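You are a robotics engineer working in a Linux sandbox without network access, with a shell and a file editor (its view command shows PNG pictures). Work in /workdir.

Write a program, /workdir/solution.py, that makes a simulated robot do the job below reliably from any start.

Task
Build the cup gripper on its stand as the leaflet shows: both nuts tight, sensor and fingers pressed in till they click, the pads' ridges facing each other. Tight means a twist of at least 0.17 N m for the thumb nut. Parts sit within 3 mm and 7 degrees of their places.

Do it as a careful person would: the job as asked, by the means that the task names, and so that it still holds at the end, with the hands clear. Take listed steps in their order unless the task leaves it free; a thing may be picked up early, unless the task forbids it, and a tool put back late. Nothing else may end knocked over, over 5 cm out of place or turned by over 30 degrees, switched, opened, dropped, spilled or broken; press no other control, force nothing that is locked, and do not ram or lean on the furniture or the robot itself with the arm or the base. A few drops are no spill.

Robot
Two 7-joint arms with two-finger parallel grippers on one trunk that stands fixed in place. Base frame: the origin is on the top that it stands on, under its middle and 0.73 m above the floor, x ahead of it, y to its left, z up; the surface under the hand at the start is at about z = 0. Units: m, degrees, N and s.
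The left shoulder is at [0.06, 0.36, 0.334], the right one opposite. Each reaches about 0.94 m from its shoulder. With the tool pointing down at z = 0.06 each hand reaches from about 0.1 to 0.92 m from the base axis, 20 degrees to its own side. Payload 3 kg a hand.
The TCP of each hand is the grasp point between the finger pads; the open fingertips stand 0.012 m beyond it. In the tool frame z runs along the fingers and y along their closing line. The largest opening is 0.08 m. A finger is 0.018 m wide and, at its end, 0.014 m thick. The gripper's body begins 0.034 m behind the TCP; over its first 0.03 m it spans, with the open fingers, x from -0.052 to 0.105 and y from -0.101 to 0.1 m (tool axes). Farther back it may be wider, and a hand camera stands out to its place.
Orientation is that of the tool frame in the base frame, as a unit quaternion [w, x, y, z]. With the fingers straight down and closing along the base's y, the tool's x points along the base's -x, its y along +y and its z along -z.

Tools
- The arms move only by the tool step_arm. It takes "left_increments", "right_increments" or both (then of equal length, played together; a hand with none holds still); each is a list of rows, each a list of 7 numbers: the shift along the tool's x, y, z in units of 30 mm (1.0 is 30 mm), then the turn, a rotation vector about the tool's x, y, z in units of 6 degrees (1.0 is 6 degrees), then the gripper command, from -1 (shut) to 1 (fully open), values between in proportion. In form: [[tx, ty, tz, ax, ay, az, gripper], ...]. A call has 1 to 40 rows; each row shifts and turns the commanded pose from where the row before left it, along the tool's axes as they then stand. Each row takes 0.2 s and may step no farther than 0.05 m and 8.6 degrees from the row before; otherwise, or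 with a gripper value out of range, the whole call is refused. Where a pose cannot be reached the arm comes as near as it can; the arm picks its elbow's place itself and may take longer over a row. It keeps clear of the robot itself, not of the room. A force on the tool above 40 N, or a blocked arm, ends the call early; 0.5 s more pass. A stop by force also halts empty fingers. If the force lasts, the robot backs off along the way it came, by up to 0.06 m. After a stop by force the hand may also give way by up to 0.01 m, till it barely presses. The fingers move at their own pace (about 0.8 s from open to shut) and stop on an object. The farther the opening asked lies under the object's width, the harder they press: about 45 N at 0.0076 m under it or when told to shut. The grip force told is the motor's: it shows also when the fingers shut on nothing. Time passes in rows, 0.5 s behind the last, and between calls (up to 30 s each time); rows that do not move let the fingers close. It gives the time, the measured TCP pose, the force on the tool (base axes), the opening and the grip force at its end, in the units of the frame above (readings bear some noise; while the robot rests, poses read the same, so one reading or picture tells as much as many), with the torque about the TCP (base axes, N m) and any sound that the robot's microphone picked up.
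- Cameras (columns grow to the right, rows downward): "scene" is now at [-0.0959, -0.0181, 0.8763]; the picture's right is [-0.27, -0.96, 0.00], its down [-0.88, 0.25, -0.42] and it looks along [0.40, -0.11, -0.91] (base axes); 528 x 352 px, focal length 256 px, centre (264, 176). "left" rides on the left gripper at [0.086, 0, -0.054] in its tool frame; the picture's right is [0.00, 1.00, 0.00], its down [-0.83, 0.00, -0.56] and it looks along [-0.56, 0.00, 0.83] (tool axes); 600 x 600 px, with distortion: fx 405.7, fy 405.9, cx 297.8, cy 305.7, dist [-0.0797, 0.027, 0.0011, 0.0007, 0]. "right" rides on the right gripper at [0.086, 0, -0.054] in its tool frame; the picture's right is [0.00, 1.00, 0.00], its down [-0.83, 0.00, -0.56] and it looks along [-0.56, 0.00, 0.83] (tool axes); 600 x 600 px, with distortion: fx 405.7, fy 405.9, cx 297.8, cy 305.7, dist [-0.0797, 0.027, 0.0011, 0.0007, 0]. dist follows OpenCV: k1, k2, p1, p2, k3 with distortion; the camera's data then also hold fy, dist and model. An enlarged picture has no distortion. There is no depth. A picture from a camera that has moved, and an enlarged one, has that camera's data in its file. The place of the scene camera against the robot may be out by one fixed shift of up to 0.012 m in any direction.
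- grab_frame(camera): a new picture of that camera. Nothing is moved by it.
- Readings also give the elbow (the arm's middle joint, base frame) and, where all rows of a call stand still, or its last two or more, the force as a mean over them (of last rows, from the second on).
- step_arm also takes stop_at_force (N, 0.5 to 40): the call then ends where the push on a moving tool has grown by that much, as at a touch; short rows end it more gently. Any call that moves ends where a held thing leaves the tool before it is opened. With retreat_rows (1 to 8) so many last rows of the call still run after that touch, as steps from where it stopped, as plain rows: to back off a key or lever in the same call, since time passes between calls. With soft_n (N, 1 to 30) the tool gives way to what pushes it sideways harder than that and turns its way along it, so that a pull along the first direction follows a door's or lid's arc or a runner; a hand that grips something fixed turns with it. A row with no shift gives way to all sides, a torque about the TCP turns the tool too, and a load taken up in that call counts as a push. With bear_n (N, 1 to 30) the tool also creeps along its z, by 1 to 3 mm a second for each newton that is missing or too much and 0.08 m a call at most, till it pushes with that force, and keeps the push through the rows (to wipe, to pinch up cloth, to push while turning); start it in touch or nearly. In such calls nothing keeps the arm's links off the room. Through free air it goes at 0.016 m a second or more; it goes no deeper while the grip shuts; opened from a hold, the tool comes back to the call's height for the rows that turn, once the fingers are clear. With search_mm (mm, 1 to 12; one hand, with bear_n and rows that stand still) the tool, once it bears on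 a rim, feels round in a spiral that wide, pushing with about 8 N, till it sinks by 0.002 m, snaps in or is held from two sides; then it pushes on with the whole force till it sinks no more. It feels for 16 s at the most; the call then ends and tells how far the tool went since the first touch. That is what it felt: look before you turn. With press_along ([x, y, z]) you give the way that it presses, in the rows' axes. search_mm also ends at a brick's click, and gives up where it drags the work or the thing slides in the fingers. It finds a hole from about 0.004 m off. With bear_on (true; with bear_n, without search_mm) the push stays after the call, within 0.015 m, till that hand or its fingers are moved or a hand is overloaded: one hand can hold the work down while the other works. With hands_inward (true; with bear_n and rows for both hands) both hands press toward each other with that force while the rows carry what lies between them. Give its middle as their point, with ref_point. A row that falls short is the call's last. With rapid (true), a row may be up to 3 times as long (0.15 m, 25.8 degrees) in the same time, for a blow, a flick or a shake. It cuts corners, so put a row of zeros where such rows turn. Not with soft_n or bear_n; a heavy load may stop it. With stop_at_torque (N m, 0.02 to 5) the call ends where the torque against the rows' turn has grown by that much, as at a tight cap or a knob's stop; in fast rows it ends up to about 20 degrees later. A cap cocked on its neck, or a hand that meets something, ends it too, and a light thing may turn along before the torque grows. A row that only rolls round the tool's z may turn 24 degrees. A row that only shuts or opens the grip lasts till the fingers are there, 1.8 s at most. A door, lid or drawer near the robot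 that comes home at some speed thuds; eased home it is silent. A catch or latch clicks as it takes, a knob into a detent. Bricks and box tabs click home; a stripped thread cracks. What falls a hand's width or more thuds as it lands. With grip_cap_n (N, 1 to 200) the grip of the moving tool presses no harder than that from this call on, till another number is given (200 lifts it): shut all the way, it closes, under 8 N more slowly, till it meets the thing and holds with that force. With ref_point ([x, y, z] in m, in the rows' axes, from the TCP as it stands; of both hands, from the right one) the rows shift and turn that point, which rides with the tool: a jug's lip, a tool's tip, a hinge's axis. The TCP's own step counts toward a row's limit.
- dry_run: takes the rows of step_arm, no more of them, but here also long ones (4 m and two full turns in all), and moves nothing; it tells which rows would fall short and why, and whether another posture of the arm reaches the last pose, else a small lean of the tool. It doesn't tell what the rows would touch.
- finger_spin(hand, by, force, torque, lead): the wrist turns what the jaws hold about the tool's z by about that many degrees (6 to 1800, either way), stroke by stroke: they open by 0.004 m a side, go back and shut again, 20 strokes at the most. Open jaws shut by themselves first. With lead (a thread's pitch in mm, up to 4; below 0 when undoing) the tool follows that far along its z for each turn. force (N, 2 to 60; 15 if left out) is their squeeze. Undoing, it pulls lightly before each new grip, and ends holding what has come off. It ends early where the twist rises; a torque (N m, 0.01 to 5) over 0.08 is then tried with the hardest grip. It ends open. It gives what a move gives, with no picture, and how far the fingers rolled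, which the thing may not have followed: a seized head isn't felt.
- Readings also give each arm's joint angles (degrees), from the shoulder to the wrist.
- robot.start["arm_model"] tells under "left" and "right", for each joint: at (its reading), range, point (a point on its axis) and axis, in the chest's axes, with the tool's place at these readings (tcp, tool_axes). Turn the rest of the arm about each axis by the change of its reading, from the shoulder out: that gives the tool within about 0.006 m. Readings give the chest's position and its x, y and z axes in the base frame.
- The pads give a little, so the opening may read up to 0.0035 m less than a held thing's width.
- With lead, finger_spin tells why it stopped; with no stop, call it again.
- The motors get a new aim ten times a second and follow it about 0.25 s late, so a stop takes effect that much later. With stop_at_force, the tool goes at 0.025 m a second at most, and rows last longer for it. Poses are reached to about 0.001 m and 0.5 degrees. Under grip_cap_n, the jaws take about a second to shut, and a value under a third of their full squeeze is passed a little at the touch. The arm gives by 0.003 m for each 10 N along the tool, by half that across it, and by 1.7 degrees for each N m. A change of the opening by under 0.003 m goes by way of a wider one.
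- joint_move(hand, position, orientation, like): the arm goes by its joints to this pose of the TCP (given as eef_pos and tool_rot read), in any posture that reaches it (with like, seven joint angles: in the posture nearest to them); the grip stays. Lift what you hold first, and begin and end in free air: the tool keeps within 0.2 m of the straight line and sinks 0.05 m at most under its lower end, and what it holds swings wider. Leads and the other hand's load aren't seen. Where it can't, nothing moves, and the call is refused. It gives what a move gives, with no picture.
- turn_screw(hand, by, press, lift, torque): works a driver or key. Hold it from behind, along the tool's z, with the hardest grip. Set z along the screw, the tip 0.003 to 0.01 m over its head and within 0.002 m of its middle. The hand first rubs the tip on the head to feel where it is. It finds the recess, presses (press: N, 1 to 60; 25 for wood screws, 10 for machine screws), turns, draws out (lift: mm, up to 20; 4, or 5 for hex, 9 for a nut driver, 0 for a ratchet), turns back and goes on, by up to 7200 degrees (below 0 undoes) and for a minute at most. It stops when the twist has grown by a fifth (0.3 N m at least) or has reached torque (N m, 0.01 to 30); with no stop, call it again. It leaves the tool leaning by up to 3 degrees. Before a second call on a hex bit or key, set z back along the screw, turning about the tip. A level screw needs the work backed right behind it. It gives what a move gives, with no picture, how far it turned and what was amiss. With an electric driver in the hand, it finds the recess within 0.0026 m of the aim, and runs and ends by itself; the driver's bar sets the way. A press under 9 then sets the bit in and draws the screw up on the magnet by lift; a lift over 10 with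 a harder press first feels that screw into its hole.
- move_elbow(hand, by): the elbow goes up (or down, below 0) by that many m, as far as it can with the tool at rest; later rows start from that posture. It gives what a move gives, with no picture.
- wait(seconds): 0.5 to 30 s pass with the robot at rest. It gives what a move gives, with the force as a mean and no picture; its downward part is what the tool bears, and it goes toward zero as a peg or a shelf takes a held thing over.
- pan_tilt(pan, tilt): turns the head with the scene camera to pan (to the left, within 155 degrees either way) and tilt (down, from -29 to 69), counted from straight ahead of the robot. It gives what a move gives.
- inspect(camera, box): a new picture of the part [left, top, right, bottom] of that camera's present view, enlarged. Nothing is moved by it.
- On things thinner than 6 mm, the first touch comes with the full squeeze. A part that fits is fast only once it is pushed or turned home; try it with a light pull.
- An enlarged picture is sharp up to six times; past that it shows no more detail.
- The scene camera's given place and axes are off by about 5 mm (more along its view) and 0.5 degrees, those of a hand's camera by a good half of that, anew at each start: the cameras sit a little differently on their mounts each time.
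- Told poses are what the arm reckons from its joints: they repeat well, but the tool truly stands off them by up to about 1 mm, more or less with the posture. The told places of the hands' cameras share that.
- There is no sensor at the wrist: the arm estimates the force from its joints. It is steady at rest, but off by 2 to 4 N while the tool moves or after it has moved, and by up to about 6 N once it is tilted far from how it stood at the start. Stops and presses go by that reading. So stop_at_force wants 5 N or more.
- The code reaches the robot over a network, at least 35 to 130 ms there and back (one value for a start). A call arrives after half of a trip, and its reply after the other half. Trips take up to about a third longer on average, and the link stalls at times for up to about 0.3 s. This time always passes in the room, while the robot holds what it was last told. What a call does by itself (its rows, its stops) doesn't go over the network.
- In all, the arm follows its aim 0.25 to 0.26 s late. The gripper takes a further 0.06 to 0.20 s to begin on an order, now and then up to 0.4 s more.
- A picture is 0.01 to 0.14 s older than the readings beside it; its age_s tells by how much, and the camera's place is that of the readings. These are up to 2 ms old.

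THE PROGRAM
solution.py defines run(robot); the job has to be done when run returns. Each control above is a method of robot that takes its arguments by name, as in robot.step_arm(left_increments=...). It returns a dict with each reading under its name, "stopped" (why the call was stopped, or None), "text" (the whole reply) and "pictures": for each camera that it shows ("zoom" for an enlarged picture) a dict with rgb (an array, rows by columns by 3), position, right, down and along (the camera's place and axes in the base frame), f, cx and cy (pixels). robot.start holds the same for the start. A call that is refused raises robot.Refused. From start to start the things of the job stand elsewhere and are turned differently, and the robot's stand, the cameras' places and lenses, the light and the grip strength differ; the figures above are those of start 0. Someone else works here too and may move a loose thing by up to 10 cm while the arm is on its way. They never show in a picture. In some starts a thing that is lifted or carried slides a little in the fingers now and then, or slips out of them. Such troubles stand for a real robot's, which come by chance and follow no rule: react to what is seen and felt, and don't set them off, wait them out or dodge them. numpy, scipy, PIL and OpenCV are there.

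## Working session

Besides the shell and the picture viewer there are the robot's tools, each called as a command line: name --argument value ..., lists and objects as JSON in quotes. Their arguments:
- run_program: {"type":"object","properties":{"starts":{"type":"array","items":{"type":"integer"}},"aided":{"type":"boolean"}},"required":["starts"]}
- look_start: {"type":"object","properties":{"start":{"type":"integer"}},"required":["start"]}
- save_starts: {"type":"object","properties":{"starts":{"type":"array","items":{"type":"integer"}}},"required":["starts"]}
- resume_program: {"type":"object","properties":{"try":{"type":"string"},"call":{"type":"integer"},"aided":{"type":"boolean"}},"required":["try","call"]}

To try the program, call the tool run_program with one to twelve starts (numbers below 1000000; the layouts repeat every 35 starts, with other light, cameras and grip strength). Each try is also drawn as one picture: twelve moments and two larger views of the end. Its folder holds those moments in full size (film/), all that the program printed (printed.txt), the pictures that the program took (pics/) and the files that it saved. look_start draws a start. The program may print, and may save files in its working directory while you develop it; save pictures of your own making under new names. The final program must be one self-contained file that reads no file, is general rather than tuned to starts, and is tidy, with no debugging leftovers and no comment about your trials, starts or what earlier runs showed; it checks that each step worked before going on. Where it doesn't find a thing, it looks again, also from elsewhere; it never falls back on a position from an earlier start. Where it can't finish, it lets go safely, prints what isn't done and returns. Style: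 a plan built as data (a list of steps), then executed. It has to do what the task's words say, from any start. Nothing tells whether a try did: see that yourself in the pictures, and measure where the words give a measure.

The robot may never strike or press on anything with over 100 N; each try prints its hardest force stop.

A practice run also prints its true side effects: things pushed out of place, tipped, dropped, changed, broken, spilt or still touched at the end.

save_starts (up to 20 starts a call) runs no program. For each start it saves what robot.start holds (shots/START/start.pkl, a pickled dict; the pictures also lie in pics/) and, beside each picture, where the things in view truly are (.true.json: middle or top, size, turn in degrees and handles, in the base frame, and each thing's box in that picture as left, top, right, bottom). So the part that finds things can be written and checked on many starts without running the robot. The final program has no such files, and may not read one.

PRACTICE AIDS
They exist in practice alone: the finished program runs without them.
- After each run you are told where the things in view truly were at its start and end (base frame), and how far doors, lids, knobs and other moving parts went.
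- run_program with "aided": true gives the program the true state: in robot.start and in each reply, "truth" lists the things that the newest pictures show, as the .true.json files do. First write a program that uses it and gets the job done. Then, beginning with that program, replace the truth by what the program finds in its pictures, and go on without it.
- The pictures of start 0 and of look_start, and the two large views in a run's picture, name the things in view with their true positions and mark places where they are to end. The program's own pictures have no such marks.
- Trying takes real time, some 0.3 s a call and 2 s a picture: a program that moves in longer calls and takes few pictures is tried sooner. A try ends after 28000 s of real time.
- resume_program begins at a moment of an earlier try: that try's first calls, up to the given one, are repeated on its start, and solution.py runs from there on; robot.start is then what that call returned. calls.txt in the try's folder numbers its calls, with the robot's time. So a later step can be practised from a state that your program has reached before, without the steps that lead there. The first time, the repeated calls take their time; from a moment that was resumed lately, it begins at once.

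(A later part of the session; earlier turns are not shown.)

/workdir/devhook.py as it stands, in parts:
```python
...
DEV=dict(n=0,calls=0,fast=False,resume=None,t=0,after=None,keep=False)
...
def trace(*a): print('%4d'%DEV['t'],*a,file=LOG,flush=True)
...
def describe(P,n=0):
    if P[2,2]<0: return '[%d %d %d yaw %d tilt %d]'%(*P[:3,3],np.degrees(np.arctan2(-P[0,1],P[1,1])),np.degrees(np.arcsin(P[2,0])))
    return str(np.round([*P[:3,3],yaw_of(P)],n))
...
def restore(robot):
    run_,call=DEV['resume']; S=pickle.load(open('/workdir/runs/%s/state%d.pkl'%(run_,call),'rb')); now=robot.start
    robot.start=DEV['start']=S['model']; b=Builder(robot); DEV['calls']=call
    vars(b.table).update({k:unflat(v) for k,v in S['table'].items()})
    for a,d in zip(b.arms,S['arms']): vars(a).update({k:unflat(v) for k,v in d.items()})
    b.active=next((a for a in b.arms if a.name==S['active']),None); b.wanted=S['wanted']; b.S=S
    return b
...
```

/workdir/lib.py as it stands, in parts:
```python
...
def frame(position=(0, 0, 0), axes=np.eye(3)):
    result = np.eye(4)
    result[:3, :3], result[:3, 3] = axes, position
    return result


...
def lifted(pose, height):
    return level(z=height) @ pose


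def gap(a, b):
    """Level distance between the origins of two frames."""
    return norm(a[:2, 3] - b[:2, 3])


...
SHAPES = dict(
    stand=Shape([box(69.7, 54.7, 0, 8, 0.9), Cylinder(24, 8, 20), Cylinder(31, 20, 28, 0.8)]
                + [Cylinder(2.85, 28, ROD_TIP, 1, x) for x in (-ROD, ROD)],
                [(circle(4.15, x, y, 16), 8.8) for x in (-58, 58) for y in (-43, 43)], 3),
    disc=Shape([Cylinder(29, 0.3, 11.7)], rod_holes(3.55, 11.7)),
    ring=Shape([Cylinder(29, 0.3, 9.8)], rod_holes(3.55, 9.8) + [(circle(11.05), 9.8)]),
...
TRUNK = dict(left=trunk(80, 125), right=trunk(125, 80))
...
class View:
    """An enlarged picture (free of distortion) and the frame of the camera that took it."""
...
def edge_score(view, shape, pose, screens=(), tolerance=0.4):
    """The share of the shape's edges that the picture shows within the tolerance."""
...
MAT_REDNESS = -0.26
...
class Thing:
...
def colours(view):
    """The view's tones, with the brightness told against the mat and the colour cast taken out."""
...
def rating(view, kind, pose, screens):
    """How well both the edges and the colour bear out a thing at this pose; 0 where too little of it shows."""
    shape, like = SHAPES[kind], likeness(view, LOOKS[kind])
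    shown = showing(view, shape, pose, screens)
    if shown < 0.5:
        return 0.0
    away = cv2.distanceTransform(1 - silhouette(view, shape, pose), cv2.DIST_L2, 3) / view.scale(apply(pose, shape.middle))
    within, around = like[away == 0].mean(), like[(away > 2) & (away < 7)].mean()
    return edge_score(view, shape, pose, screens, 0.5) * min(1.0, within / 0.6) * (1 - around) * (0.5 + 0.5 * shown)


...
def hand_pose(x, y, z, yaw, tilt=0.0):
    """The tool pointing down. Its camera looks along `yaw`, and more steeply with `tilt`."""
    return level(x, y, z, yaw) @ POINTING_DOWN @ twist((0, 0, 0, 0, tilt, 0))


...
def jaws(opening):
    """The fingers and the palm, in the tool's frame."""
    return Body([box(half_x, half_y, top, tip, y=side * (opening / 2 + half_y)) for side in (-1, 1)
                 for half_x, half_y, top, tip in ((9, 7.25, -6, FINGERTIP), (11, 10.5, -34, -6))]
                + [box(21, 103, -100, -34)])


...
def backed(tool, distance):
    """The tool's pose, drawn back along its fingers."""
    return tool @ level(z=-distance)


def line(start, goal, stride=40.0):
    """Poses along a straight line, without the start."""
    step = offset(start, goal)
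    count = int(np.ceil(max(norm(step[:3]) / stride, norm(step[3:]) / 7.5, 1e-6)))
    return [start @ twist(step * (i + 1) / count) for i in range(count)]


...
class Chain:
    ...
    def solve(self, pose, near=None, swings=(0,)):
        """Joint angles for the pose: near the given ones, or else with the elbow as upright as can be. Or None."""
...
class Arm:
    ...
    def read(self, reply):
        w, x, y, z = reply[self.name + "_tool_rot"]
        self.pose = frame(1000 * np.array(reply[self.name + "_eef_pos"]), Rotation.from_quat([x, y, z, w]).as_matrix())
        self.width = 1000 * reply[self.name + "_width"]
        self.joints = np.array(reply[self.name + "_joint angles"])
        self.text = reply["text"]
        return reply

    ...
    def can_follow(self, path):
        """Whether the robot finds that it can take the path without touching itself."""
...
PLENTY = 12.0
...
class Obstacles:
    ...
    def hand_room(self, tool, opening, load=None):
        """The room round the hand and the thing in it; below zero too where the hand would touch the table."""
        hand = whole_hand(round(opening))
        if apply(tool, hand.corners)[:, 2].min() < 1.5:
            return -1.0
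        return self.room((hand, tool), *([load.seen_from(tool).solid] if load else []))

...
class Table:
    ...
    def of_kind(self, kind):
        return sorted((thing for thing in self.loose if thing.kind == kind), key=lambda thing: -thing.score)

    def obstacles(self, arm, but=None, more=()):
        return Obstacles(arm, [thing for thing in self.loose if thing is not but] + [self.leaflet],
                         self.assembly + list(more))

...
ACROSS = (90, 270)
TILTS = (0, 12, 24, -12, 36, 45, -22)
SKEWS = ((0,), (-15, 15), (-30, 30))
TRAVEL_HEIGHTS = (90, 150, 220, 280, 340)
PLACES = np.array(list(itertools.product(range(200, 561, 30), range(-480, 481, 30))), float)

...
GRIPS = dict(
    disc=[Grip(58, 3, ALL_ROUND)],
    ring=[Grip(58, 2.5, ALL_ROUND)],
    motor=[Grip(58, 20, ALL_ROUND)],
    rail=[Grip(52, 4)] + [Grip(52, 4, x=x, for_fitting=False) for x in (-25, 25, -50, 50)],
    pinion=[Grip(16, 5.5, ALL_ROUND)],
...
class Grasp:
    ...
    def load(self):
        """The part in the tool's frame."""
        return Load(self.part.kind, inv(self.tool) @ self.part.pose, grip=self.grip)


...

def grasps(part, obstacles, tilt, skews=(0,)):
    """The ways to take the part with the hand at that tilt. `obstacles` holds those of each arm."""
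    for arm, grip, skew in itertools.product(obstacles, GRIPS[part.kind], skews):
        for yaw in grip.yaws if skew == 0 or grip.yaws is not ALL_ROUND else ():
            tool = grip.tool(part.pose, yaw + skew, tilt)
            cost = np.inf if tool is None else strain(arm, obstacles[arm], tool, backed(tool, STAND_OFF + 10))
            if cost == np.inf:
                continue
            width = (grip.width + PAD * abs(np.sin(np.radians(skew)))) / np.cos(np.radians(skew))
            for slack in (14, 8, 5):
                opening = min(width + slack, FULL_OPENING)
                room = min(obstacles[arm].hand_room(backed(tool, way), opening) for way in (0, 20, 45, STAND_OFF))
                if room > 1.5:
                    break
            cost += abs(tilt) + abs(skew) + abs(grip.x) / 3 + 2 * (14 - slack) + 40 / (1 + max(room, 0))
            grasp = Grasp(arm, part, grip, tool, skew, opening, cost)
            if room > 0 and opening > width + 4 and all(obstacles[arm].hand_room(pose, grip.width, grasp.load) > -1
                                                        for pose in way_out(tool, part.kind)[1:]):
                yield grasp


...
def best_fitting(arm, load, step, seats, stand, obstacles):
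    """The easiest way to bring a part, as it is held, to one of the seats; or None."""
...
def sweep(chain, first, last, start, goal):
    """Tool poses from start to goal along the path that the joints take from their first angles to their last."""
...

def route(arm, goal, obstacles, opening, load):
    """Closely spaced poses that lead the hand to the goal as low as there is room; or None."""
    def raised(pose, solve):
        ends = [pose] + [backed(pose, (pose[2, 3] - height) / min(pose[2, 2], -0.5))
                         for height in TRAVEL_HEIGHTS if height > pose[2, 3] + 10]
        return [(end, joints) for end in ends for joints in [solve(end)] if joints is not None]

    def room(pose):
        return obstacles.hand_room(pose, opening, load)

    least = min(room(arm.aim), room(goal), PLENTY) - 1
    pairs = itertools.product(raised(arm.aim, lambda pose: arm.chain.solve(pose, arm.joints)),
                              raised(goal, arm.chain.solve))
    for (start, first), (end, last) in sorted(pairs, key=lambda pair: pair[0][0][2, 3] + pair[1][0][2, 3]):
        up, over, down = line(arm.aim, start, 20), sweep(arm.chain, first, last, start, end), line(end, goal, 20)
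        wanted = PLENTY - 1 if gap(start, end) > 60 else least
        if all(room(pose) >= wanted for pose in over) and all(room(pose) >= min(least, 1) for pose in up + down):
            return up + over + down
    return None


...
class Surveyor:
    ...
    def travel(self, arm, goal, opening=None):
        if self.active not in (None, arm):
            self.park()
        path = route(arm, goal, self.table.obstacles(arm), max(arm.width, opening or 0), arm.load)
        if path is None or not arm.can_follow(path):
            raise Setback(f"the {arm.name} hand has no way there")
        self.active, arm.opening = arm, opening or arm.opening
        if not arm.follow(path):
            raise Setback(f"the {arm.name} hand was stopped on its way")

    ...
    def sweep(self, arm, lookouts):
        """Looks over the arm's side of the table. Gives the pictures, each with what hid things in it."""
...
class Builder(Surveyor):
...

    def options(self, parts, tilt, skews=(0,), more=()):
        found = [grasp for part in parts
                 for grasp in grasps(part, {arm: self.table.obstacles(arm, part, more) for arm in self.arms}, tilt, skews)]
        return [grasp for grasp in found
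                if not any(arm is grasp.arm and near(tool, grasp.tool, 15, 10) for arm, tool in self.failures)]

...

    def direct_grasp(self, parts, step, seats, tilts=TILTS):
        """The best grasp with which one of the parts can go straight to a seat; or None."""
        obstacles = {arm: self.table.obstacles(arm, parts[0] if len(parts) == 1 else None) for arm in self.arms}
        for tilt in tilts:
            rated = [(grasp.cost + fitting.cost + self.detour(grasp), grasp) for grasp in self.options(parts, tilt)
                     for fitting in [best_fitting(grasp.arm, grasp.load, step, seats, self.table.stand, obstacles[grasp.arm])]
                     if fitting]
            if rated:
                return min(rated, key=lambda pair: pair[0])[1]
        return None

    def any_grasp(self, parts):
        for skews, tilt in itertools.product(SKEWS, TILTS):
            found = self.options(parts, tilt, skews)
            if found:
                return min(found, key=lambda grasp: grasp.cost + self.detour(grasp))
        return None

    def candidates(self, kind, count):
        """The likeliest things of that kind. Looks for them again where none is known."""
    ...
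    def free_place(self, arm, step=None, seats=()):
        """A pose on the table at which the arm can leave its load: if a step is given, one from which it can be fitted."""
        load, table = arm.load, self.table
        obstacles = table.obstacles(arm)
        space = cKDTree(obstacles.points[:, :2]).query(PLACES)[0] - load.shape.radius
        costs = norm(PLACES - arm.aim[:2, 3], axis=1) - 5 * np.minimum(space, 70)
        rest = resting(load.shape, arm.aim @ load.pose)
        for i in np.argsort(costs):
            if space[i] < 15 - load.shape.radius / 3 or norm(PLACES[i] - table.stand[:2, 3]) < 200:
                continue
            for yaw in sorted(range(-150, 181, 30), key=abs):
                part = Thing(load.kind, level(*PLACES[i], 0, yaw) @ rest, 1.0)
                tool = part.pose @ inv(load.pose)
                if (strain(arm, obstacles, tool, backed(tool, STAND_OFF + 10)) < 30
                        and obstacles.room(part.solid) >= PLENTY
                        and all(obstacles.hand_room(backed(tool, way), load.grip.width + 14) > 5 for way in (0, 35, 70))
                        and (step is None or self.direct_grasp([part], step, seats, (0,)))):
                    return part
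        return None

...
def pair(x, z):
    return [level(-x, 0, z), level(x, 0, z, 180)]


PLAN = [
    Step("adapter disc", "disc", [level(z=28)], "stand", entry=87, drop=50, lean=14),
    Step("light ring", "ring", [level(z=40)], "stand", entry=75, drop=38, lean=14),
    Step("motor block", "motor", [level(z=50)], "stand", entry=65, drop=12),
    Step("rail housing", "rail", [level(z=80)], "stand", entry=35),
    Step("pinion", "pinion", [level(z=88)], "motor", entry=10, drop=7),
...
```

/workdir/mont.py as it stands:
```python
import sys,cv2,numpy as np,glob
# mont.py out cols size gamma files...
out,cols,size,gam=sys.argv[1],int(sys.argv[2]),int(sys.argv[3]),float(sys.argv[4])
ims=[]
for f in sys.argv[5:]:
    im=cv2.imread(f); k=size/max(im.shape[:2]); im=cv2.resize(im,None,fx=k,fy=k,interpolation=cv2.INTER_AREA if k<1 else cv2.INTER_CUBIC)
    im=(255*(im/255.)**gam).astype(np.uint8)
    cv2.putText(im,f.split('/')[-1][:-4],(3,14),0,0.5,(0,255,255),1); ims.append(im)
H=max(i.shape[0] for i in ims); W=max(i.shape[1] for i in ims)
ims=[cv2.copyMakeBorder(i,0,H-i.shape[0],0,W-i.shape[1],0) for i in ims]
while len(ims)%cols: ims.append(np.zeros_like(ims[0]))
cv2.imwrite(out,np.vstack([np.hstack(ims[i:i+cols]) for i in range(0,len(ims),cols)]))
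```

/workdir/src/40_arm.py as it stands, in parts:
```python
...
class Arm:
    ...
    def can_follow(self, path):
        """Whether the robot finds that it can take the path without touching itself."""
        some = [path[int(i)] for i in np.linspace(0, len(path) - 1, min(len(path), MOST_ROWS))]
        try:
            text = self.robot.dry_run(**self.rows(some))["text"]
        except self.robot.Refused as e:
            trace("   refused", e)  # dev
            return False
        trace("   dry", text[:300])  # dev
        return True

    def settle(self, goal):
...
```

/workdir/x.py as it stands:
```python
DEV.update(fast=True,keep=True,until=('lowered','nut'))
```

View /workdir/v/a.png

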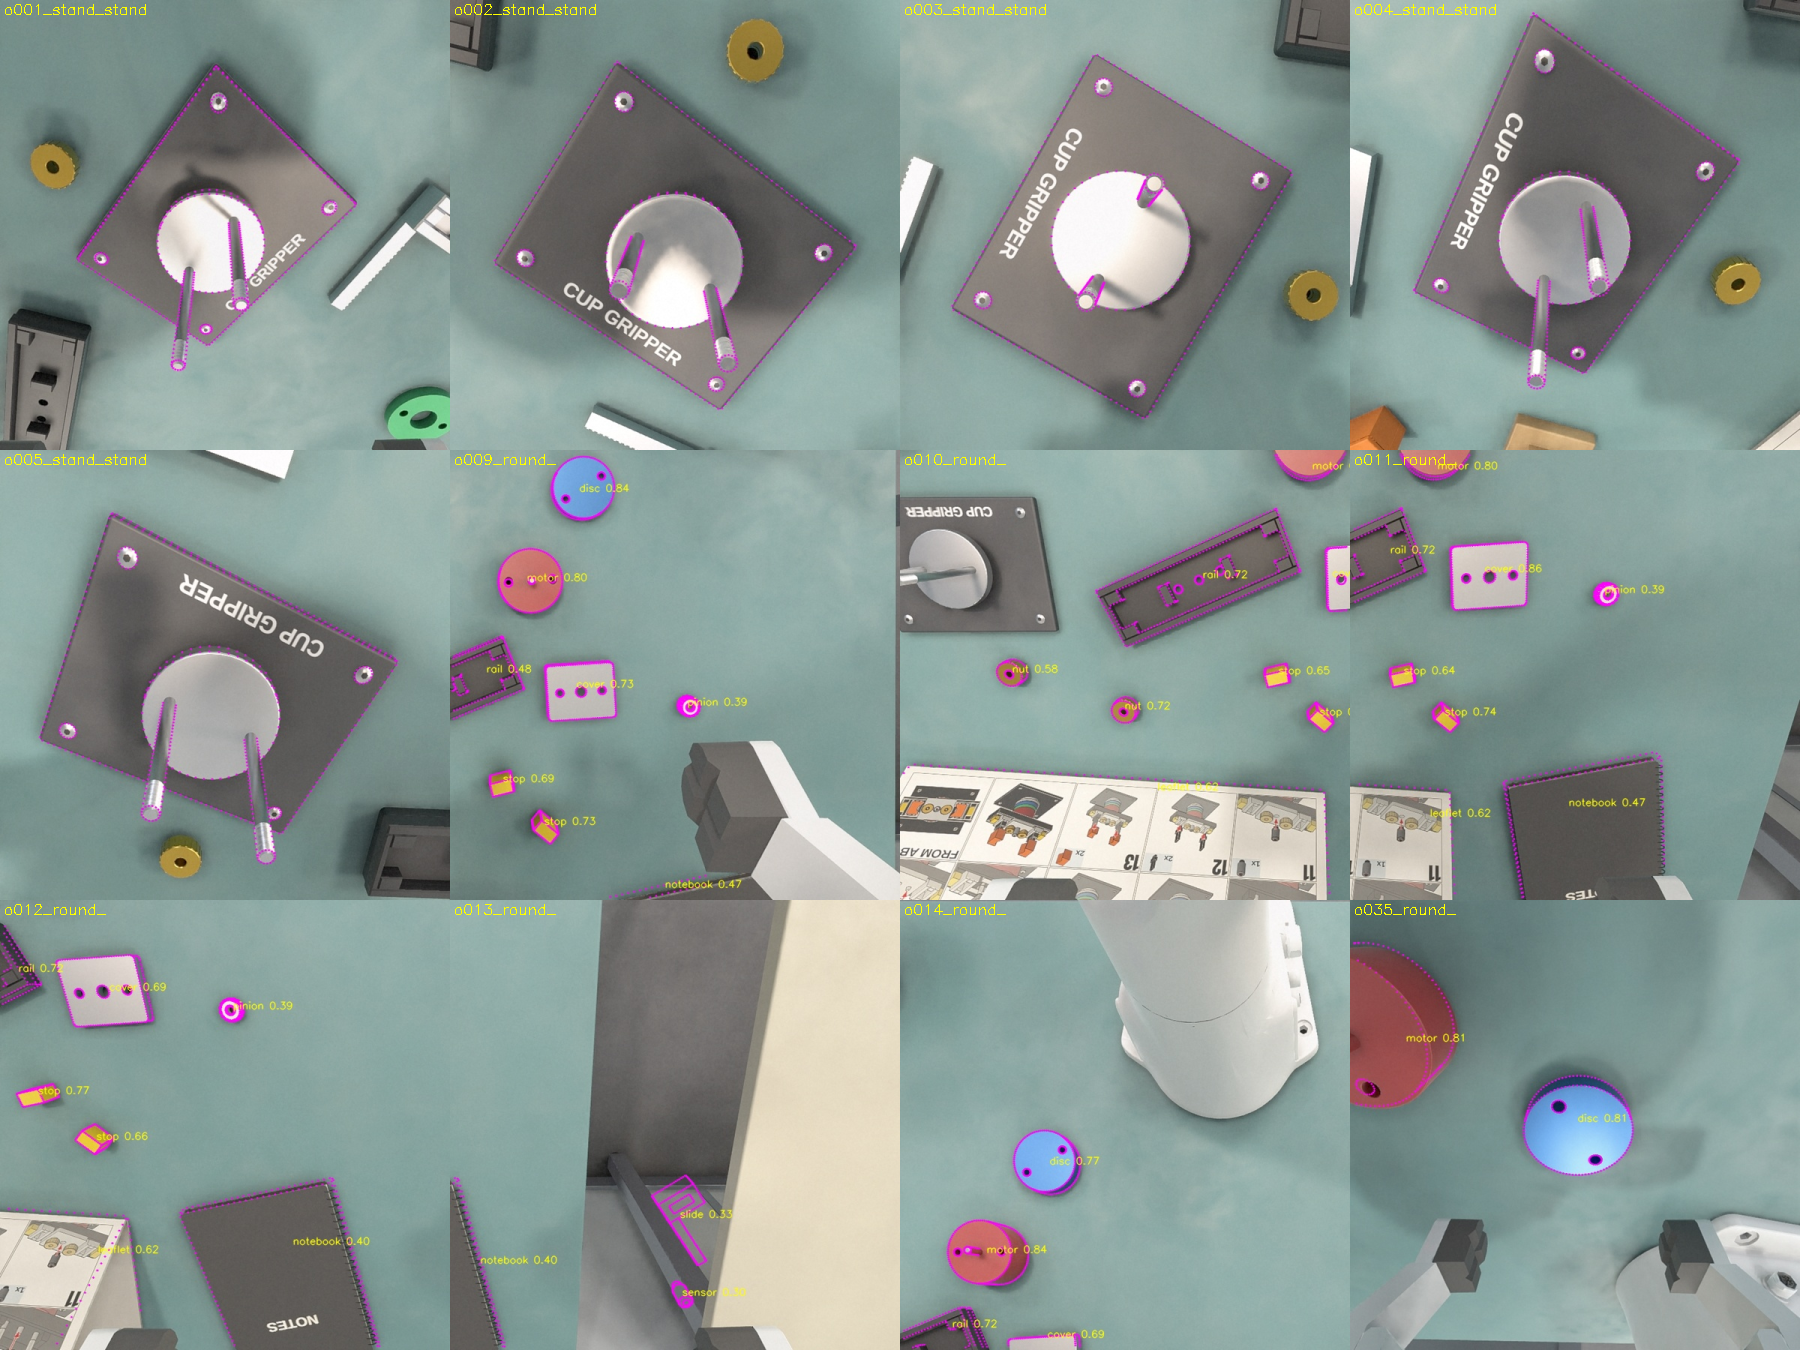

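```bash
cd /workdir && cat > off.py <<'E'
# offline access to a checkpoint: b=state(run,call)
import os,types,pickle
os.chdir('/tmp'); src=open('/workdir/lib.py').read()+open('/workdir/devhook.py').read(); exec(src); os.chdir('/workdir')
def state(run_,call):
    DEV['resume']=(run_,call); return restore(types.SimpleNamespace(start=None,Refused=ValueError))
def shot(path):
    p,pose,things,sc=pickle.load(open(path,'rb')); p['rgb']=cv2.imdecode(p['jpg'],1)
    return View(p,pose),[Thing(k,P) for k,P in things],[(SHAPES[k] if k in SHAPES else TRUNK['left'] if k=='trunk' else jaws(round(-k)),P) for k,P in sc]
E
export OMP_NUM_THREADS=1; python3 - <<'E'
from off import *
b=state('015_start0',103); R=b.arms[1]
d=b.table.of_kind('disc')[0]
for tilt in (0,12):
  for g in b.options([d],tilt):
    f=best_fitting(g.arm,g.load,PLAN[0],PLAN[0].seats,b.table.stand,b.table.obstacles(g.arm,d))
    print(g.arm.name,describe(g.tool),g.opening,round(g.cost),f and (f.drop,round(f.cost)))
R.aim=backed(hand_pose(176,193,14,92),70); R.joints=R.chain.solve(R.aim); goal=backed(hand_pose(175,194,16,2,12),70); ob=b.table.obstacles(R)
print(ob.hand_room(R.aim,72),ob.hand_room(goal,72),route(R,goal,ob,72,None) is None)
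print([round(ob.hand_room(p,72),1) for p in sweep(R.chain,R.joints,R.chain.solve(goal),R.aim,goal)])
for h in (70,140,200,260): print([None if q is None else np.round(q) for q in (R.chain.solve(lifted(R.aim,h)),R.chain.solve(backed(goal,h)))])
E
```

```text
right [176 193 14 yaw 122 tilt 0] 63.0 39 (np.float64(40.0), 88)
right [176 193 14 yaw 137 tilt 0] 63.0 49 (np.float64(40.0), 88)
right [176 193 14 yaw 152 tilt 0] 63.0 39 (np.float64(40.0), 88)
right [176 193 14 yaw 167 tilt 0] 63.0 49 (np.float64(39.0), 86)
right [176 193 14 yaw 92 tilt 0] 63.0 39 (np.float64(40.0), 88)
right [176 193 14 yaw 107 tilt 0] 63.0 49 (np.float64(40.0), 88)
right [176 192 16 yaw -117 tilt 12] 63.0 68 (np.float64(39.0), 90)
right [177 192 16 yaw -87 tilt 11] 72.0 38 (np.float64(41.0), 95)
right [177 193 16 yaw -12 tilt 12] 72.0 19 (np.float64(40.0), 97)
right [177 193 16 yaw 2 tilt 12] 72.0 17 (np.float64(39.0), 94)
0.5224076909240125 10.38839523913694 True
[np.float64(0.5), np.float64(1.9), np.float64(2.6), np.float64(3.0), np.float64(0.5), np.float64(-0.1), np.float64(-3.2), np.float64(-3.5), np.float64(-3.8), np.float64(-4.3), np.float64(-4.9), np.float64(-5.6), np.float64(-6.2), np.float64(-6.4), np.float64(-6.3), np.float64(-6.9), np.float64(-6.9), np.float64(-6.9), np.float64(-6.2), np.float64(-6.7), np.float64(-5.9), np.float64(-6.4), np.float64(-5.7), np.float64(-6.0), np.float64(-4.8), np.float64(-3.4), np.float64(-2.7), np.float64(-1.1), np.float64(3.4), np.float64(10.4)]
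[array([ 78.,  18.,  -0., 124.,  -0.,  38., -14.]), array([ 73.,  20.,   0., 119.,  16.,  46.,  60.])]
[array([ 78.,  10.,  -0., 122.,  -0.,  47., -14.]), array([ 71.,  15.,   0., 116.,  14.,  55.,  61.])]
[array([ 78.,   6.,  -0., 119.,  -0.,  56., -14.]), array([ 70.,  11.,   0., 111.,  12.,  63.,  62.])]
[array([ 78.,   2.,  -0., 114.,  -0.,  64., -14.]), array([ 68.,   9.,   0., 105.,  12.,  71.,  62.])]
```

```bash
cd /workdir && python3 - <<'E'
p='/workdir/src/60_planning.py'; s=open(p).read()
i=s.index("def route(")
s=s[:i]+'''def leg(chain, start, joints, goal, room):
    """Closely spaced poses that lead the tool to the goal, as low as `room` allows; or None."""
    def raised(pose, solve):
        ends = [pose] + [backed(pose, (pose[2, 3] - height) / min(pose[2, 2], -0.5))
                         for height in TRAVEL_HEIGHTS if height > pose[2, 3] + 10]
        return [(end, angles) for end in ends for angles in [solve(end)] if angles is not None]

    tight = [(end, min(room(end), 2) - 1) for end in (start, goal)]

    def clear(pose):
        return room(pose) >= min(PLENTY - 2, *(least + norm(pose[:3, 3] - end[:3, 3]) / 20 if gap(pose, end) > 5 else least
                                               for end, least in tight))

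    pairs = itertools.product(raised(start, lambda pose: chain.solve(pose, joints)), raised(goal, chain.solve))
    for (up, first), (over, last) in sorted(pairs, key=lambda pair: pair[0][0][2, 3] + pair[1][0][2, 3]):
        path = line(start, up, 20) + sweep(chain, first, last, up, over) + line(over, goal, 20)
        if all(clear(pose) for pose in path[len(path) // 2::3] + path):
            return path
    return None


def routes(arm, goal, obstacles, opening):
    """Ways for the hand to the goal: the direct one, then those on which it turns at a place with more room."""
    def room(pose):
        return obstacles.hand_room(pose, opening, arm.load)

    hubs = sorted(HUBS, key=lambda hub: norm(hub - arm.aim[:3, 3]) + norm(hub - goal[:3, 3]))
    for stations in [[goal]] + [[frame(hub, arm.aim[:3, :3]), frame(hub, goal[:3, :3]), goal] for hub in hubs]:
        path, joints = [arm.aim], arm.joints
        for station in stations:
            poses = leg(arm.chain, path[-1], joints, station, room) if station is goal or room(station) > 5 else None
            if poses is None:
                break
            path, joints = path + poses, arm.chain.solve(station)
        else:
            yield path[1:]
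'''
s=s.replace("TILTS = (0, 12, 24, -12, 36, 45, -22)","TILTS = ((0, 12, 24, -12), (36, 45, -22))")
s=s.replace("range(-480, 481, 30))), float)","range(-390, 391, 30))), float)\nHUBS = np.array(list(itertools.product((300, 420), (-220, 0, 220), (260,))), float)")
s=s.replace('''def grasps(part, obstacles, tilt, skews=(0,)):
    """The ways to take the part with the hand at that tilt. `obstacles` holds those of each arm."""
    for arm, grip, skew in itertools.product(obstacles, GRIPS[part.kind], skews):''','''def grasps(part, obstacles, tilts, skews=(0,)):
    """The ways to take the part. `obstacles` holds those of each arm."""
    for arm, grip, tilt, skew in itertools.product(obstacles, GRIPS[part.kind], tilts, skews):''')
open(p,'w').write(s)
p='/workdir/src/75_builder.py'; s=open(p).read()
s=s.replace("def options(self, parts, tilt,","def options(self, parts, tilts,").replace("for arm in self.arms}, tilt, skews)","for arm in self.arms}, tilts, skews)")
s=s.replace("seats, tilts=TILTS):","seats, tiers=TILTS):").replace("        for tilt in tilts:\n","        for tilts in tiers:\n").replace("self.options(parts, tilt)","self.options(parts, tilts)")
s=s.replace("for skews, tilt in itertools.product(SKEWS, TILTS):","for skews, tilts in itertools.product(SKEWS, TILTS):").replace("self.options(parts, tilt, skews)","self.options(parts, tilts, skews)")
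s=s.replace("step, seats, (0,))","step, seats, [(0,)])")
open(p,'w').write(s)
p='/workdir/src/70_survey.py'; s=open(p).read()
s=s.replace('''        path = route(arm, goal, self.table.obstacles(arm), max(arm.width, opening or 0), arm.load)
        if path is None or not arm.can_follow(path):
''','''        ways = routes(arm, goal, self.table.obstacles(arm), max(arm.width, opening or 0))
        path = next(filter(arm.can_follow, ways), None)
        if path is None:
''')
open(p,'w').write(s)
p='/workdir/src/40_arm.py'; s=open(p).read()
s=s.replace('''        trace("   dry", text[:300])  # dev
        return True
''','''        if "every row is in reach" not in text: trace("   dry", text[:400])  # dev
        return "every row is in reach" in text
''')
open(p,'w').write(s)
p='/workdir/src/35_detect.py'; s=open(p).read()
s=s.replace('''    return edge_score(view, shape, pose, screens, 0.5) * min(1.0, within / 0.6) * (1 - around) * (0.5 + 0.5 * shown)
''','''    on_mat = np.mean(colours(view)[(away > 2) & (away < 30), 1] < MAT_REDNESS / 2)
    return (edge_score(view, shape, pose, screens, 0.5) * min(1.0, within / 0.6) * (1 - around) * min(1.0, on_mat / 0.3)
            * (0.5 + 0.5 * shown))
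''')
open(p,'w').write(s)
E
./build.sh lib.py; export OMP_NUM_THREADS=1; python3 - <<'E'
from off import *
b=state('015_start0',103); R=b.arms[1]
R.aim=backed(hand_pose(176,193,14,92),70); R.joints=R.chain.solve(R.aim); goal=backed(hand_pose(175,194,16,2,12),70); ob=b.table.obstacles(R)
t=time.time(); P=next(routes(R,goal,ob,72)); print(time.time()-t,[describe(p) for p in P[::8]])
for st in PLAN:
    t=time.time(); g=b.direct_grasp(b.candidates(st.kind,len(st.seats)),st,st.seats); print(st.kind,g and (g.arm.name,describe(g.tool)),round(time.time()-t,1))
E
echo "DEV.update(fast=True,keep=True,until=('lowered','nut'),resume=('015_start0',103))" > x.py; ./build.sh dev x.py; tail -6 runs/015_start0/calls.txt
```

```text
0.1327197551727295 ['[175 193 84 yaw 92 tilt 0]', '[255 221 196 yaw 91 tilt 0]', '[300 219 260 yaw 89 tilt 0]', '[300 219 260 yaw 67 tilt 1]', '[300 219 260 yaw 45 tilt 4]', '[300 219 260 yaw 23 tilt 8]', '[300 220 260 yaw 1 tilt 12]', '[248 220 180 yaw 2 tilt 12]']
disc ('right', '[176 193 14 yaw 92 tilt 0]') 1.3
ring ('left', '[121 -136 14 yaw 121 tilt 0]') 1.5
motor ('right', '[264 141 31 yaw 134 tilt 0]') 1.3
rail ('right', '[373 50 15 yaw 112 tilt 0]') 0.3
pinion ('right', '[382 296 17 yaw 91 tilt 0]') 1.2
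slide ('left', '[259 -244 26 yaw -82 tilt -12]') 0.3
stop ('right', '[456 116 24 yaw 12 tilt 0]') 0.5
cover ('right', '[371 191 14 yaw 93 tilt 0]') 0.2
nut ('right', '[490 -26 16 yaw 29 tilt 0]') 2.7
sensor ('right', '[240 -469 28 yaw -30 tilt 24]') 0.8
finger ('right', '[448 -412 59 yaw 99 tilt 0]') 0.6
pad ('left', '[315 -327 24 yaw 148 tilt 0]') 0.3
102 144.6 s inspect
103 145.6 s inspect
104 147.7 s dry_run
105 155.0 s step_arm
106 156.1 s wait
107 156.1 s inspect
```

resume_program --try "015_start0" --call 103

```text
start 0: the program ran to its end; ended at 440 s after 207 calls; force stops 0; side effects: none; picture: runs/016_start0/film.png
truly, at the start (base frame, m): adapter disc middle [0.175, 0.194, 0.006], turned 123.0 degrees; light ring middle [0.119, -0.137, 0.005], turned -163.0 degrees; motor block middle [0.263, 0.143, 0.024], turned -89.0 degrees; rail housing middle [0.371, 0.05, 0.009], turned -68.0 degrees; cover plate middle [0.368, 0.192, 0.005], turned -87.0 degrees; toothed slide middle [0.348, -0.486, 0.011], turned 99.0 degrees; end stop middle [0.454, 0.116, 0.011], turned -168.0 degrees; toothed slide middle [0.254, -0.212, 0.011], turned -82.0 degrees; end stop middle [0.495, 0.157, 0.011], turned -41.0 degrees; cup pad middle [0.317, -0.329, 0.017], turned 147.0 degrees; thumb nut middle [0.451, -0.126, 0.008], turned 8.0 degrees; gripper finger middle [0.426, -0.29, 0.048], turned -80.0 degrees; thumb nut middle [0.488, -0.027, 0.008], turned -160.0 degrees; gripper finger middle [0.448, -0.412, 0.048], turned -80.0 degrees; leaflet middle [0.662, -0.052, 0.133], turned -95.0 degrees; parts holder middle [0.437, -0.351, 0.012], turned -80.0 degrees
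truly, at the end (base frame, m): motor block middle [0.359, -0.15, 0.074], turned 90.0 degrees; rail housing middle [0.359, -0.149, 0.089], turned -90.0 degrees; cover plate middle [0.368, 0.192, 0.005], turned -87.0 degrees; toothed slide middle [0.348, -0.486, 0.011], turned 99.0 degrees; end stop middle [0.454, 0.116, 0.011], turned -168.0 degrees; toothed slide middle [0.254, -0.212, 0.011], turned -82.0 degrees; end stop middle [0.495, 0.157, 0.011], turned -41.0 degrees; cup pad middle [0.317, -0.329, 0.017], turned 147.0 degrees; thumb nut middle [0.451, -0.126, 0.008], turned 8.0 degrees; gripper finger middle [0.426, -0.29, 0.048], turned -80.0 degrees; thumb nut middle [0.488, -0.027, 0.008], turned -160.0 degrees; gripper finger middle [0.448, -0.412, 0.048], turned -80.0 degrees; notebook middle [0.66, 0.32, 0.007], turned -78.0 degrees; leaflet middle [0.662, -0.052, 0.133], turned -95.0 degrees
pinion: the fingers missed the pinion
```

```bash
cd /workdir && grep -v '  #' runs/016_start0/log.txt | cut -c1-220
```

```text
   0 == checkpoint disc call 103
   0 grasp right disc(176,193,122|0.66) [177 193 16 yaw 2 tilt 12] 0 72.0 17
 167   took 0.88 12 [ 0.15 -0.03  0.19  0.02] shut [ 0.44 -0.18 -0.03] w 57.2 held [ 0.49  0.84 -0.14  0.01 -0.1   0.17] bias [ 0.05  0.09  0.13  0.04 -0.05  0.04] 0.98
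 170   fitting [ 0.  0. 28.  0.] 39.0 93
 175   load [-0.14 -0.01  0.14  0.03  0.02  0.03] 0.97
 178   load [ 0.03  0.02 -0.01 -0.12 -0.08 -0.05] 0.97
 178   aim stand [ 360.53 -149.41   -0.23   89.85] base [-0.  0. -0.]
 179    miss [ 0.83 -0.34 -0.    0.1   0.02 -0.22]
 180    miss [-0.28  0.46 -0.34  0.1   0.02 -0.22]
 181    miss [-0.26  0.49  0.18 -0.07  0.07  0.27]
 182    miss [-0.05 -0.41  0.02 -0.07  0.07  0.27]
 184   entered [ 16.98   0.38 -79.94   0.01  -0.05   0.23] [ 0.1  0.8 -0.2]
 187   lowered [  8.02   0.32 -38.4    0.01  -0.05   0.23] [-0.9  0.6 -0.9] []
 188 == checkpoint lowered call 135
 192   seat [-0.21 -0.27 -0.21 -0.18  0.11 -0.83] 0.95 stand [-0.38  0.09  0.01  0.02  0.04  0.01]
 192 == checkpoint ring call 140
 192 grasp left ring(121,-136,16|0.71) [121 -136 14 yaw 121 tilt 0] 0 72.0 3
 229   took 0.92 12 [-0.07  0.07 -0.24  0.09] shut [-0.04 -0.04  0.17] w 56.8 held [ 0.25 -0.21  0.09 -0.   -0.16  0.34] bias [ 0.05 -0.29  0.24 -0.14 -0.02 -0.06] 0.97
 231   fitting [ 0.  0. 40.  0.] 28.0 56
 239   load [-0.23 -0.06  0.14 -0.09  0.08 -0.02] 0.96
 243   load [-0.01 -0.01  0.04 -0.03 -0.02 -0.03] 0.94
 243   aim stand [ 359.64 -149.55    0.12   90.08] base [-0.   -0.09  0.02]
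 244    miss [ 0.33  0.06  0.1  -0.05 -0.09  0.1 ]
 244    miss [-0.66 -0.1   0.1  -0.05 -0.09  0.1 ]
 245    miss [ 0.48 -0.11 -0.1  -0.05 -0.09  0.1 ]
 246    miss [ 0.38 -0.13  0.   -0.05 -0.09  0.1 ]
 248   entered [  0.77  -0.12 -69.9    0.11  -0.37   0.46] [-1.2  0.2  0.9]
 251   lowered [  0.43  -0.14 -28.2    0.11  -0.37   0.46] [-0.4  0.   1.5] []
 252 == checkpoint lowered call 175
 257   seat [ 0.07 -0.45 -0.1  -0.24 -0.   -0.29] 0.95 stand [ 0.22 -0.27  0.16  0.03 -0.03  0.04]
 257 == checkpoint motor call 180
 257 grasp right motor(263,142,90|0.68) [263 142 31 yaw -29 tilt 0] 0 72.0 3
 293   took 0.99 12 [ 0.02  0.17  0.29 -0.02] shut [ 1.22 -0.55 -0.06] w 57.6 held [ 0.92  1.72  0.03  0.14  0.08 -0.07] bias [ 0.01 -0.11  0.07 -0.32  0.    0.02] 0.97
 296   fitting [  0.   0.  50. 180.] 0.0 8
 304   load [-0.26  0.02  0.12  0.06  0.23 -0.04] 0.92
 307   load [-0.19  0.01  0.05  0.1   0.07  0.03] 0.93
 307   aim stand [ 359.77 -148.95   -0.25   89.8 ] base [-0.05  0.06  0.02]
 308    miss [-0.27  0.18  0.21  0.01 -0.16 -0.15]
 309    miss [-0.09  0.31 -0.49  0.01 -0.16 -0.15]
 310    miss [-0.17  0.35 -0.09  0.24  0.25 -0.15]
 311    miss [-0.22  0.26  0.61 -0.1  -0.14  0.32]
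 313   entered [ -0.47   0.8  -60.    -0.01   0.16   0.15] [-0.2  0.1 -1.9]
 317   lowered [-0.64  0.24 -0.5   0.07  0.02  0.15] [ 3.4  1.9 -1.9] []
 318 == checkpoint lowered call 216
 322   seat [-0.18 -0.67 -0.12  0.19 -0.07 -0.05] 0.94 stand [-0.31 -0.45  0.01 -0.    0.04  0.02]
 322 == checkpoint rail call 221
 322 grasp right rail(370,50,112|0.62) [370 50 15 yaw 112 tilt 0] 0 66.0 3
 337   took 0.67 12 [ 0.17 -0.14 -0.14 -0.09] shut [ 0.61 -0.71  0.09] w 51.8 held [ 1.21 -0.14  0.35 -0.03 -0.16  0.43] bias [ 0.05  0.    0.05  0.08 -0.21 -0.07] 0.63
 339   fitting [ 0.  0. 80.  0.] 0.0 8
 343   load [ 0.   -0.02  0.07 -0.21 -0.1   0.13] 0.65
 347   load [-0.01 -0.02 -0.01 -0.07 -0.05  0.01] 0.61
 347   aim stand [ 359.43 -147.72   -1.86   89.91] base [ 0.19 -0.01 -0.  ]
 348    miss [-0.04  0.51  0.05  0.27 -0.13 -0.11]
 349    miss [-0.05 -0.59 -0.24 -0.21 -0.13 -0.11]
 349    miss [-0.44  0.42 -0.15 -0.13  0.44 -0.03]
 350    miss [ 0.45 -0.28  0.46 -0.29 -0.21 -0.03]
 352   entered [  0.39  -0.5  -30.35  -0.36   0.05   0.11] [-0.5  1.1 -0.6]
 355   lowered [ 0.14 -0.52 -1.05 -0.36  0.05  0.03] [-0.5  0.1  1.2] []
 356 == checkpoint lowered call 253
 360   seat [-0.42  0.21  0.08  0.01 -0.21  0.2 ] 0.53 stand [-0.19 -0.54  0.18  0.01 -0.   -0.05]
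 360 == checkpoint pinion call 258
 360 grasp right pinion(384,297,15|0.32) [384 297 17 yaw 90 tilt 0] 0 30.0 3
 368 grasp left pinion(382,296,-1|0.39) [382 298 20 yaw 88 tilt 24] 0 30.0 42
 411 grasp left pinion(382,296,0|0.36) [382 296 17 yaw 0 tilt 0] 0 30.0 18
 423 grasp left pinion(382,295,15|0.37) [384 295 20 yaw 0 tilt 24] 0 30.0 30
 439   took 0.75 12 [-0.07 -0.07  0.64  0.31] shut [ 0.  0. -0.] w 0.0 held [ 0.19 -0.22 -0.47 -0.08  0.03  0.1 ] bias [ 0. -0.  0.  0. -0. -0.] 0.0
 439 SETBACK the fingers missed the pinion
 439 end 310
```

```bash
cd /workdir && R=runs/016_start0; ls $R/*.jpg | tail -16 | tr '\n' ' '; python3 mont.py v/a.png 4 450 1.0 $(ls $R/*.jpg | tail -14 | sed -n '1,14p' | grep -v load | tail -12)
```

```text
runs/016_start0/o040_round_.jpg runs/016_start0/o041_round_.jpg runs/016_start0/o042_round_.jpg runs/016_start0/o043_round_.jpg runs/016_start0/o044_round_.jpg runs/016_start0/o045_round_.jpg runs/016_start0/o046_round_.jpg runs/016_start0/o047_round_.jpg runs/016_start0/o048_round_.jpg runs/016_start0/o049_round_.jpg runs/016_start0/o050_round_.jpg runs/016_start0/o051_round_.jpg runs/016_start0/o052_round_.jpg runs/016_start0/o053_first_pinion.jpg runs/016_start0/o054_second_pinion.jpg runs/016_start0/o055_held_pinion.jpg 
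```

View /workdir/v/a.png

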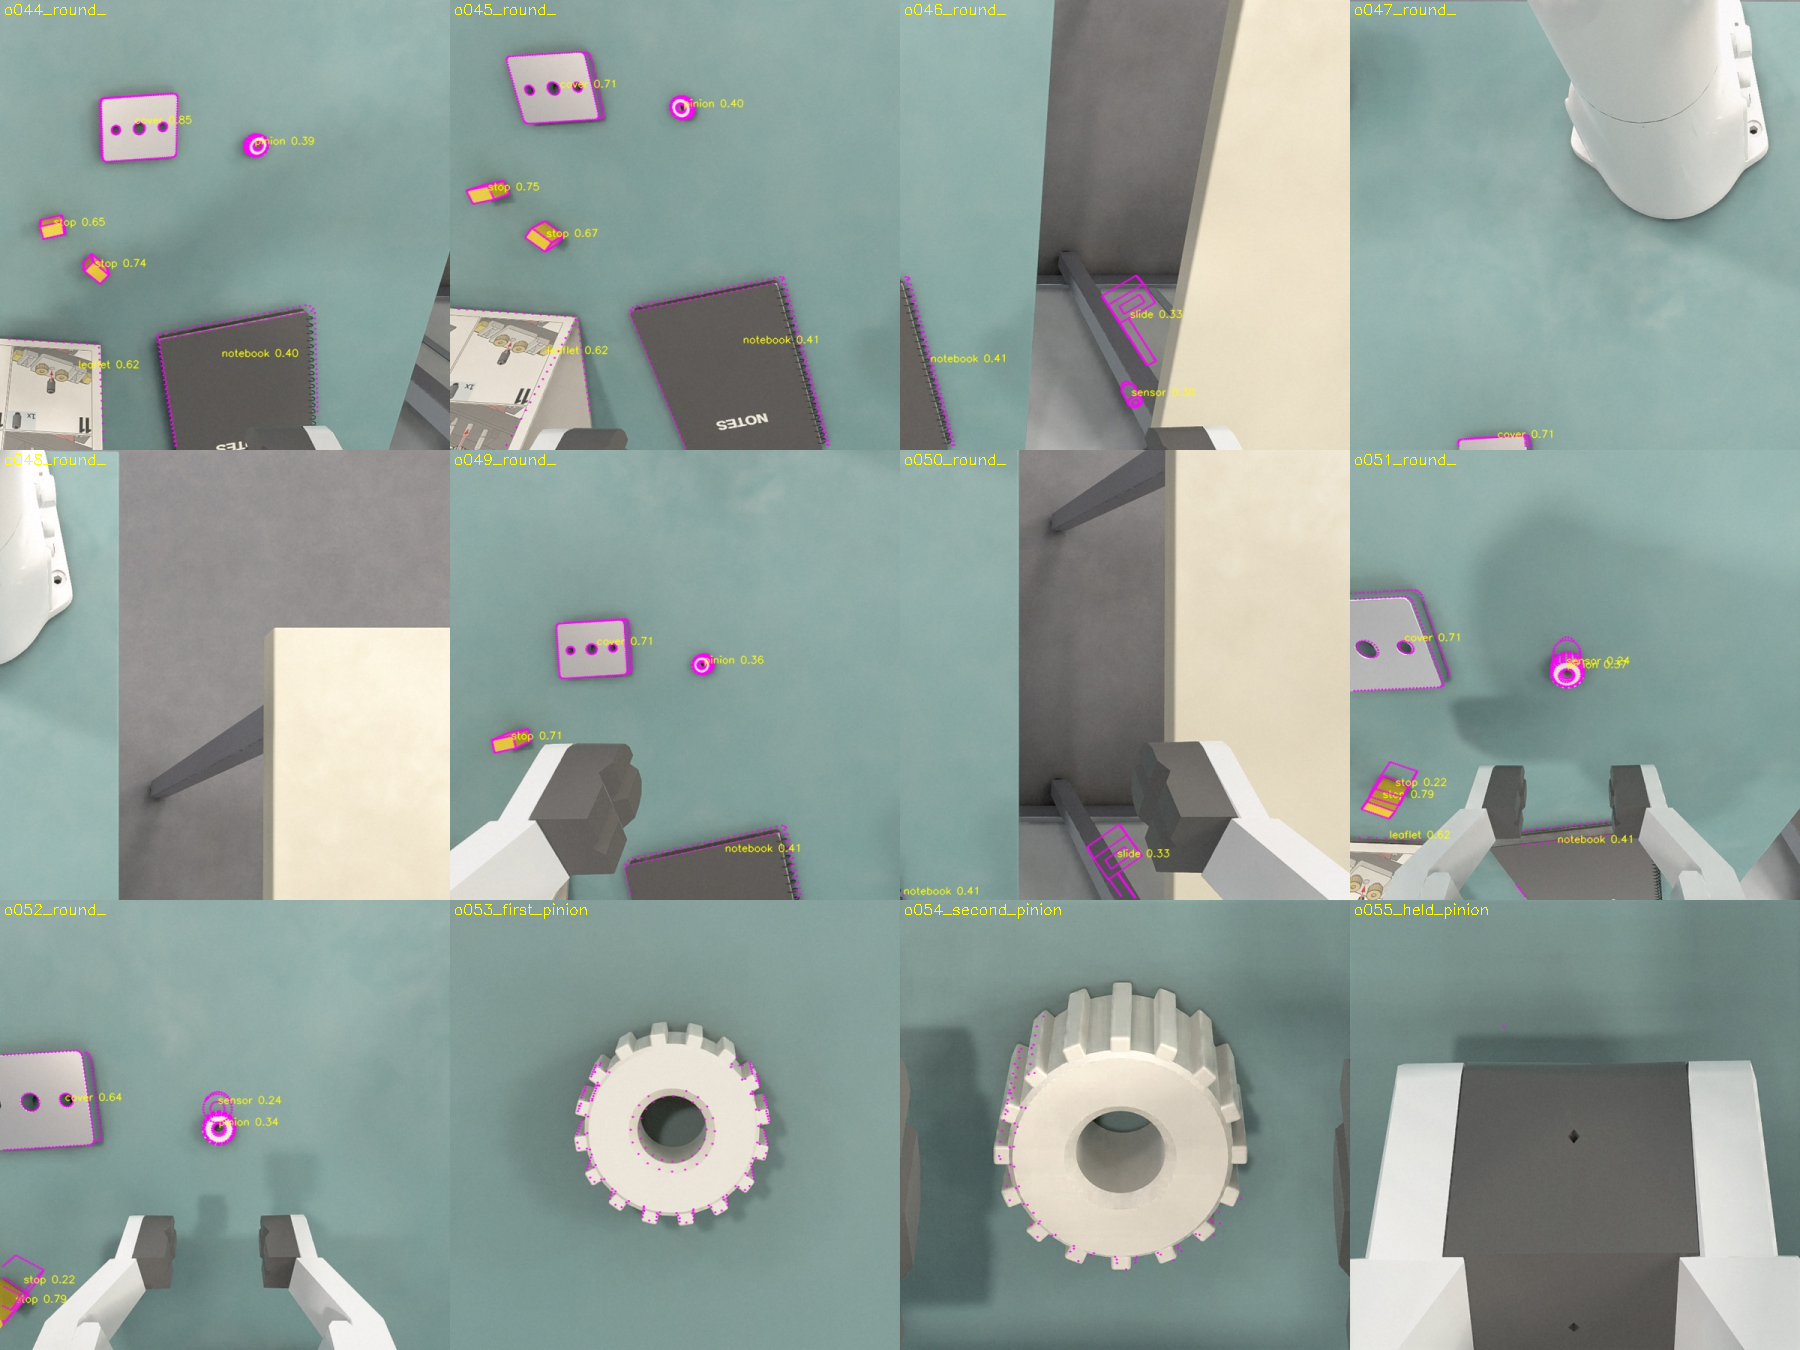

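```bash
cd /workdir && R=runs/016_start0; python3 mont.py v/a.png 3 560 1.0 $(ls $R/*.jpg | grep -A7 'held_rail' | tail -7 | grep -v round) ; ls $R/*.jpg | grep -A8 held_rail
```

```text
runs/016_start0/o031_held_rail.jpg
runs/016_start0/o032_load_rail.jpg
runs/016_start0/o033_aside_.jpg
runs/016_start0/o034_load_rail.jpg
runs/016_start0/o035_hover_stand.jpg
runs/016_start0/o036_seat_rail.jpg
runs/016_start0/o037_round_.jpg
runs/016_start0/o038_round_.jpg
runs/016_start0/o039_round_.jpg
```

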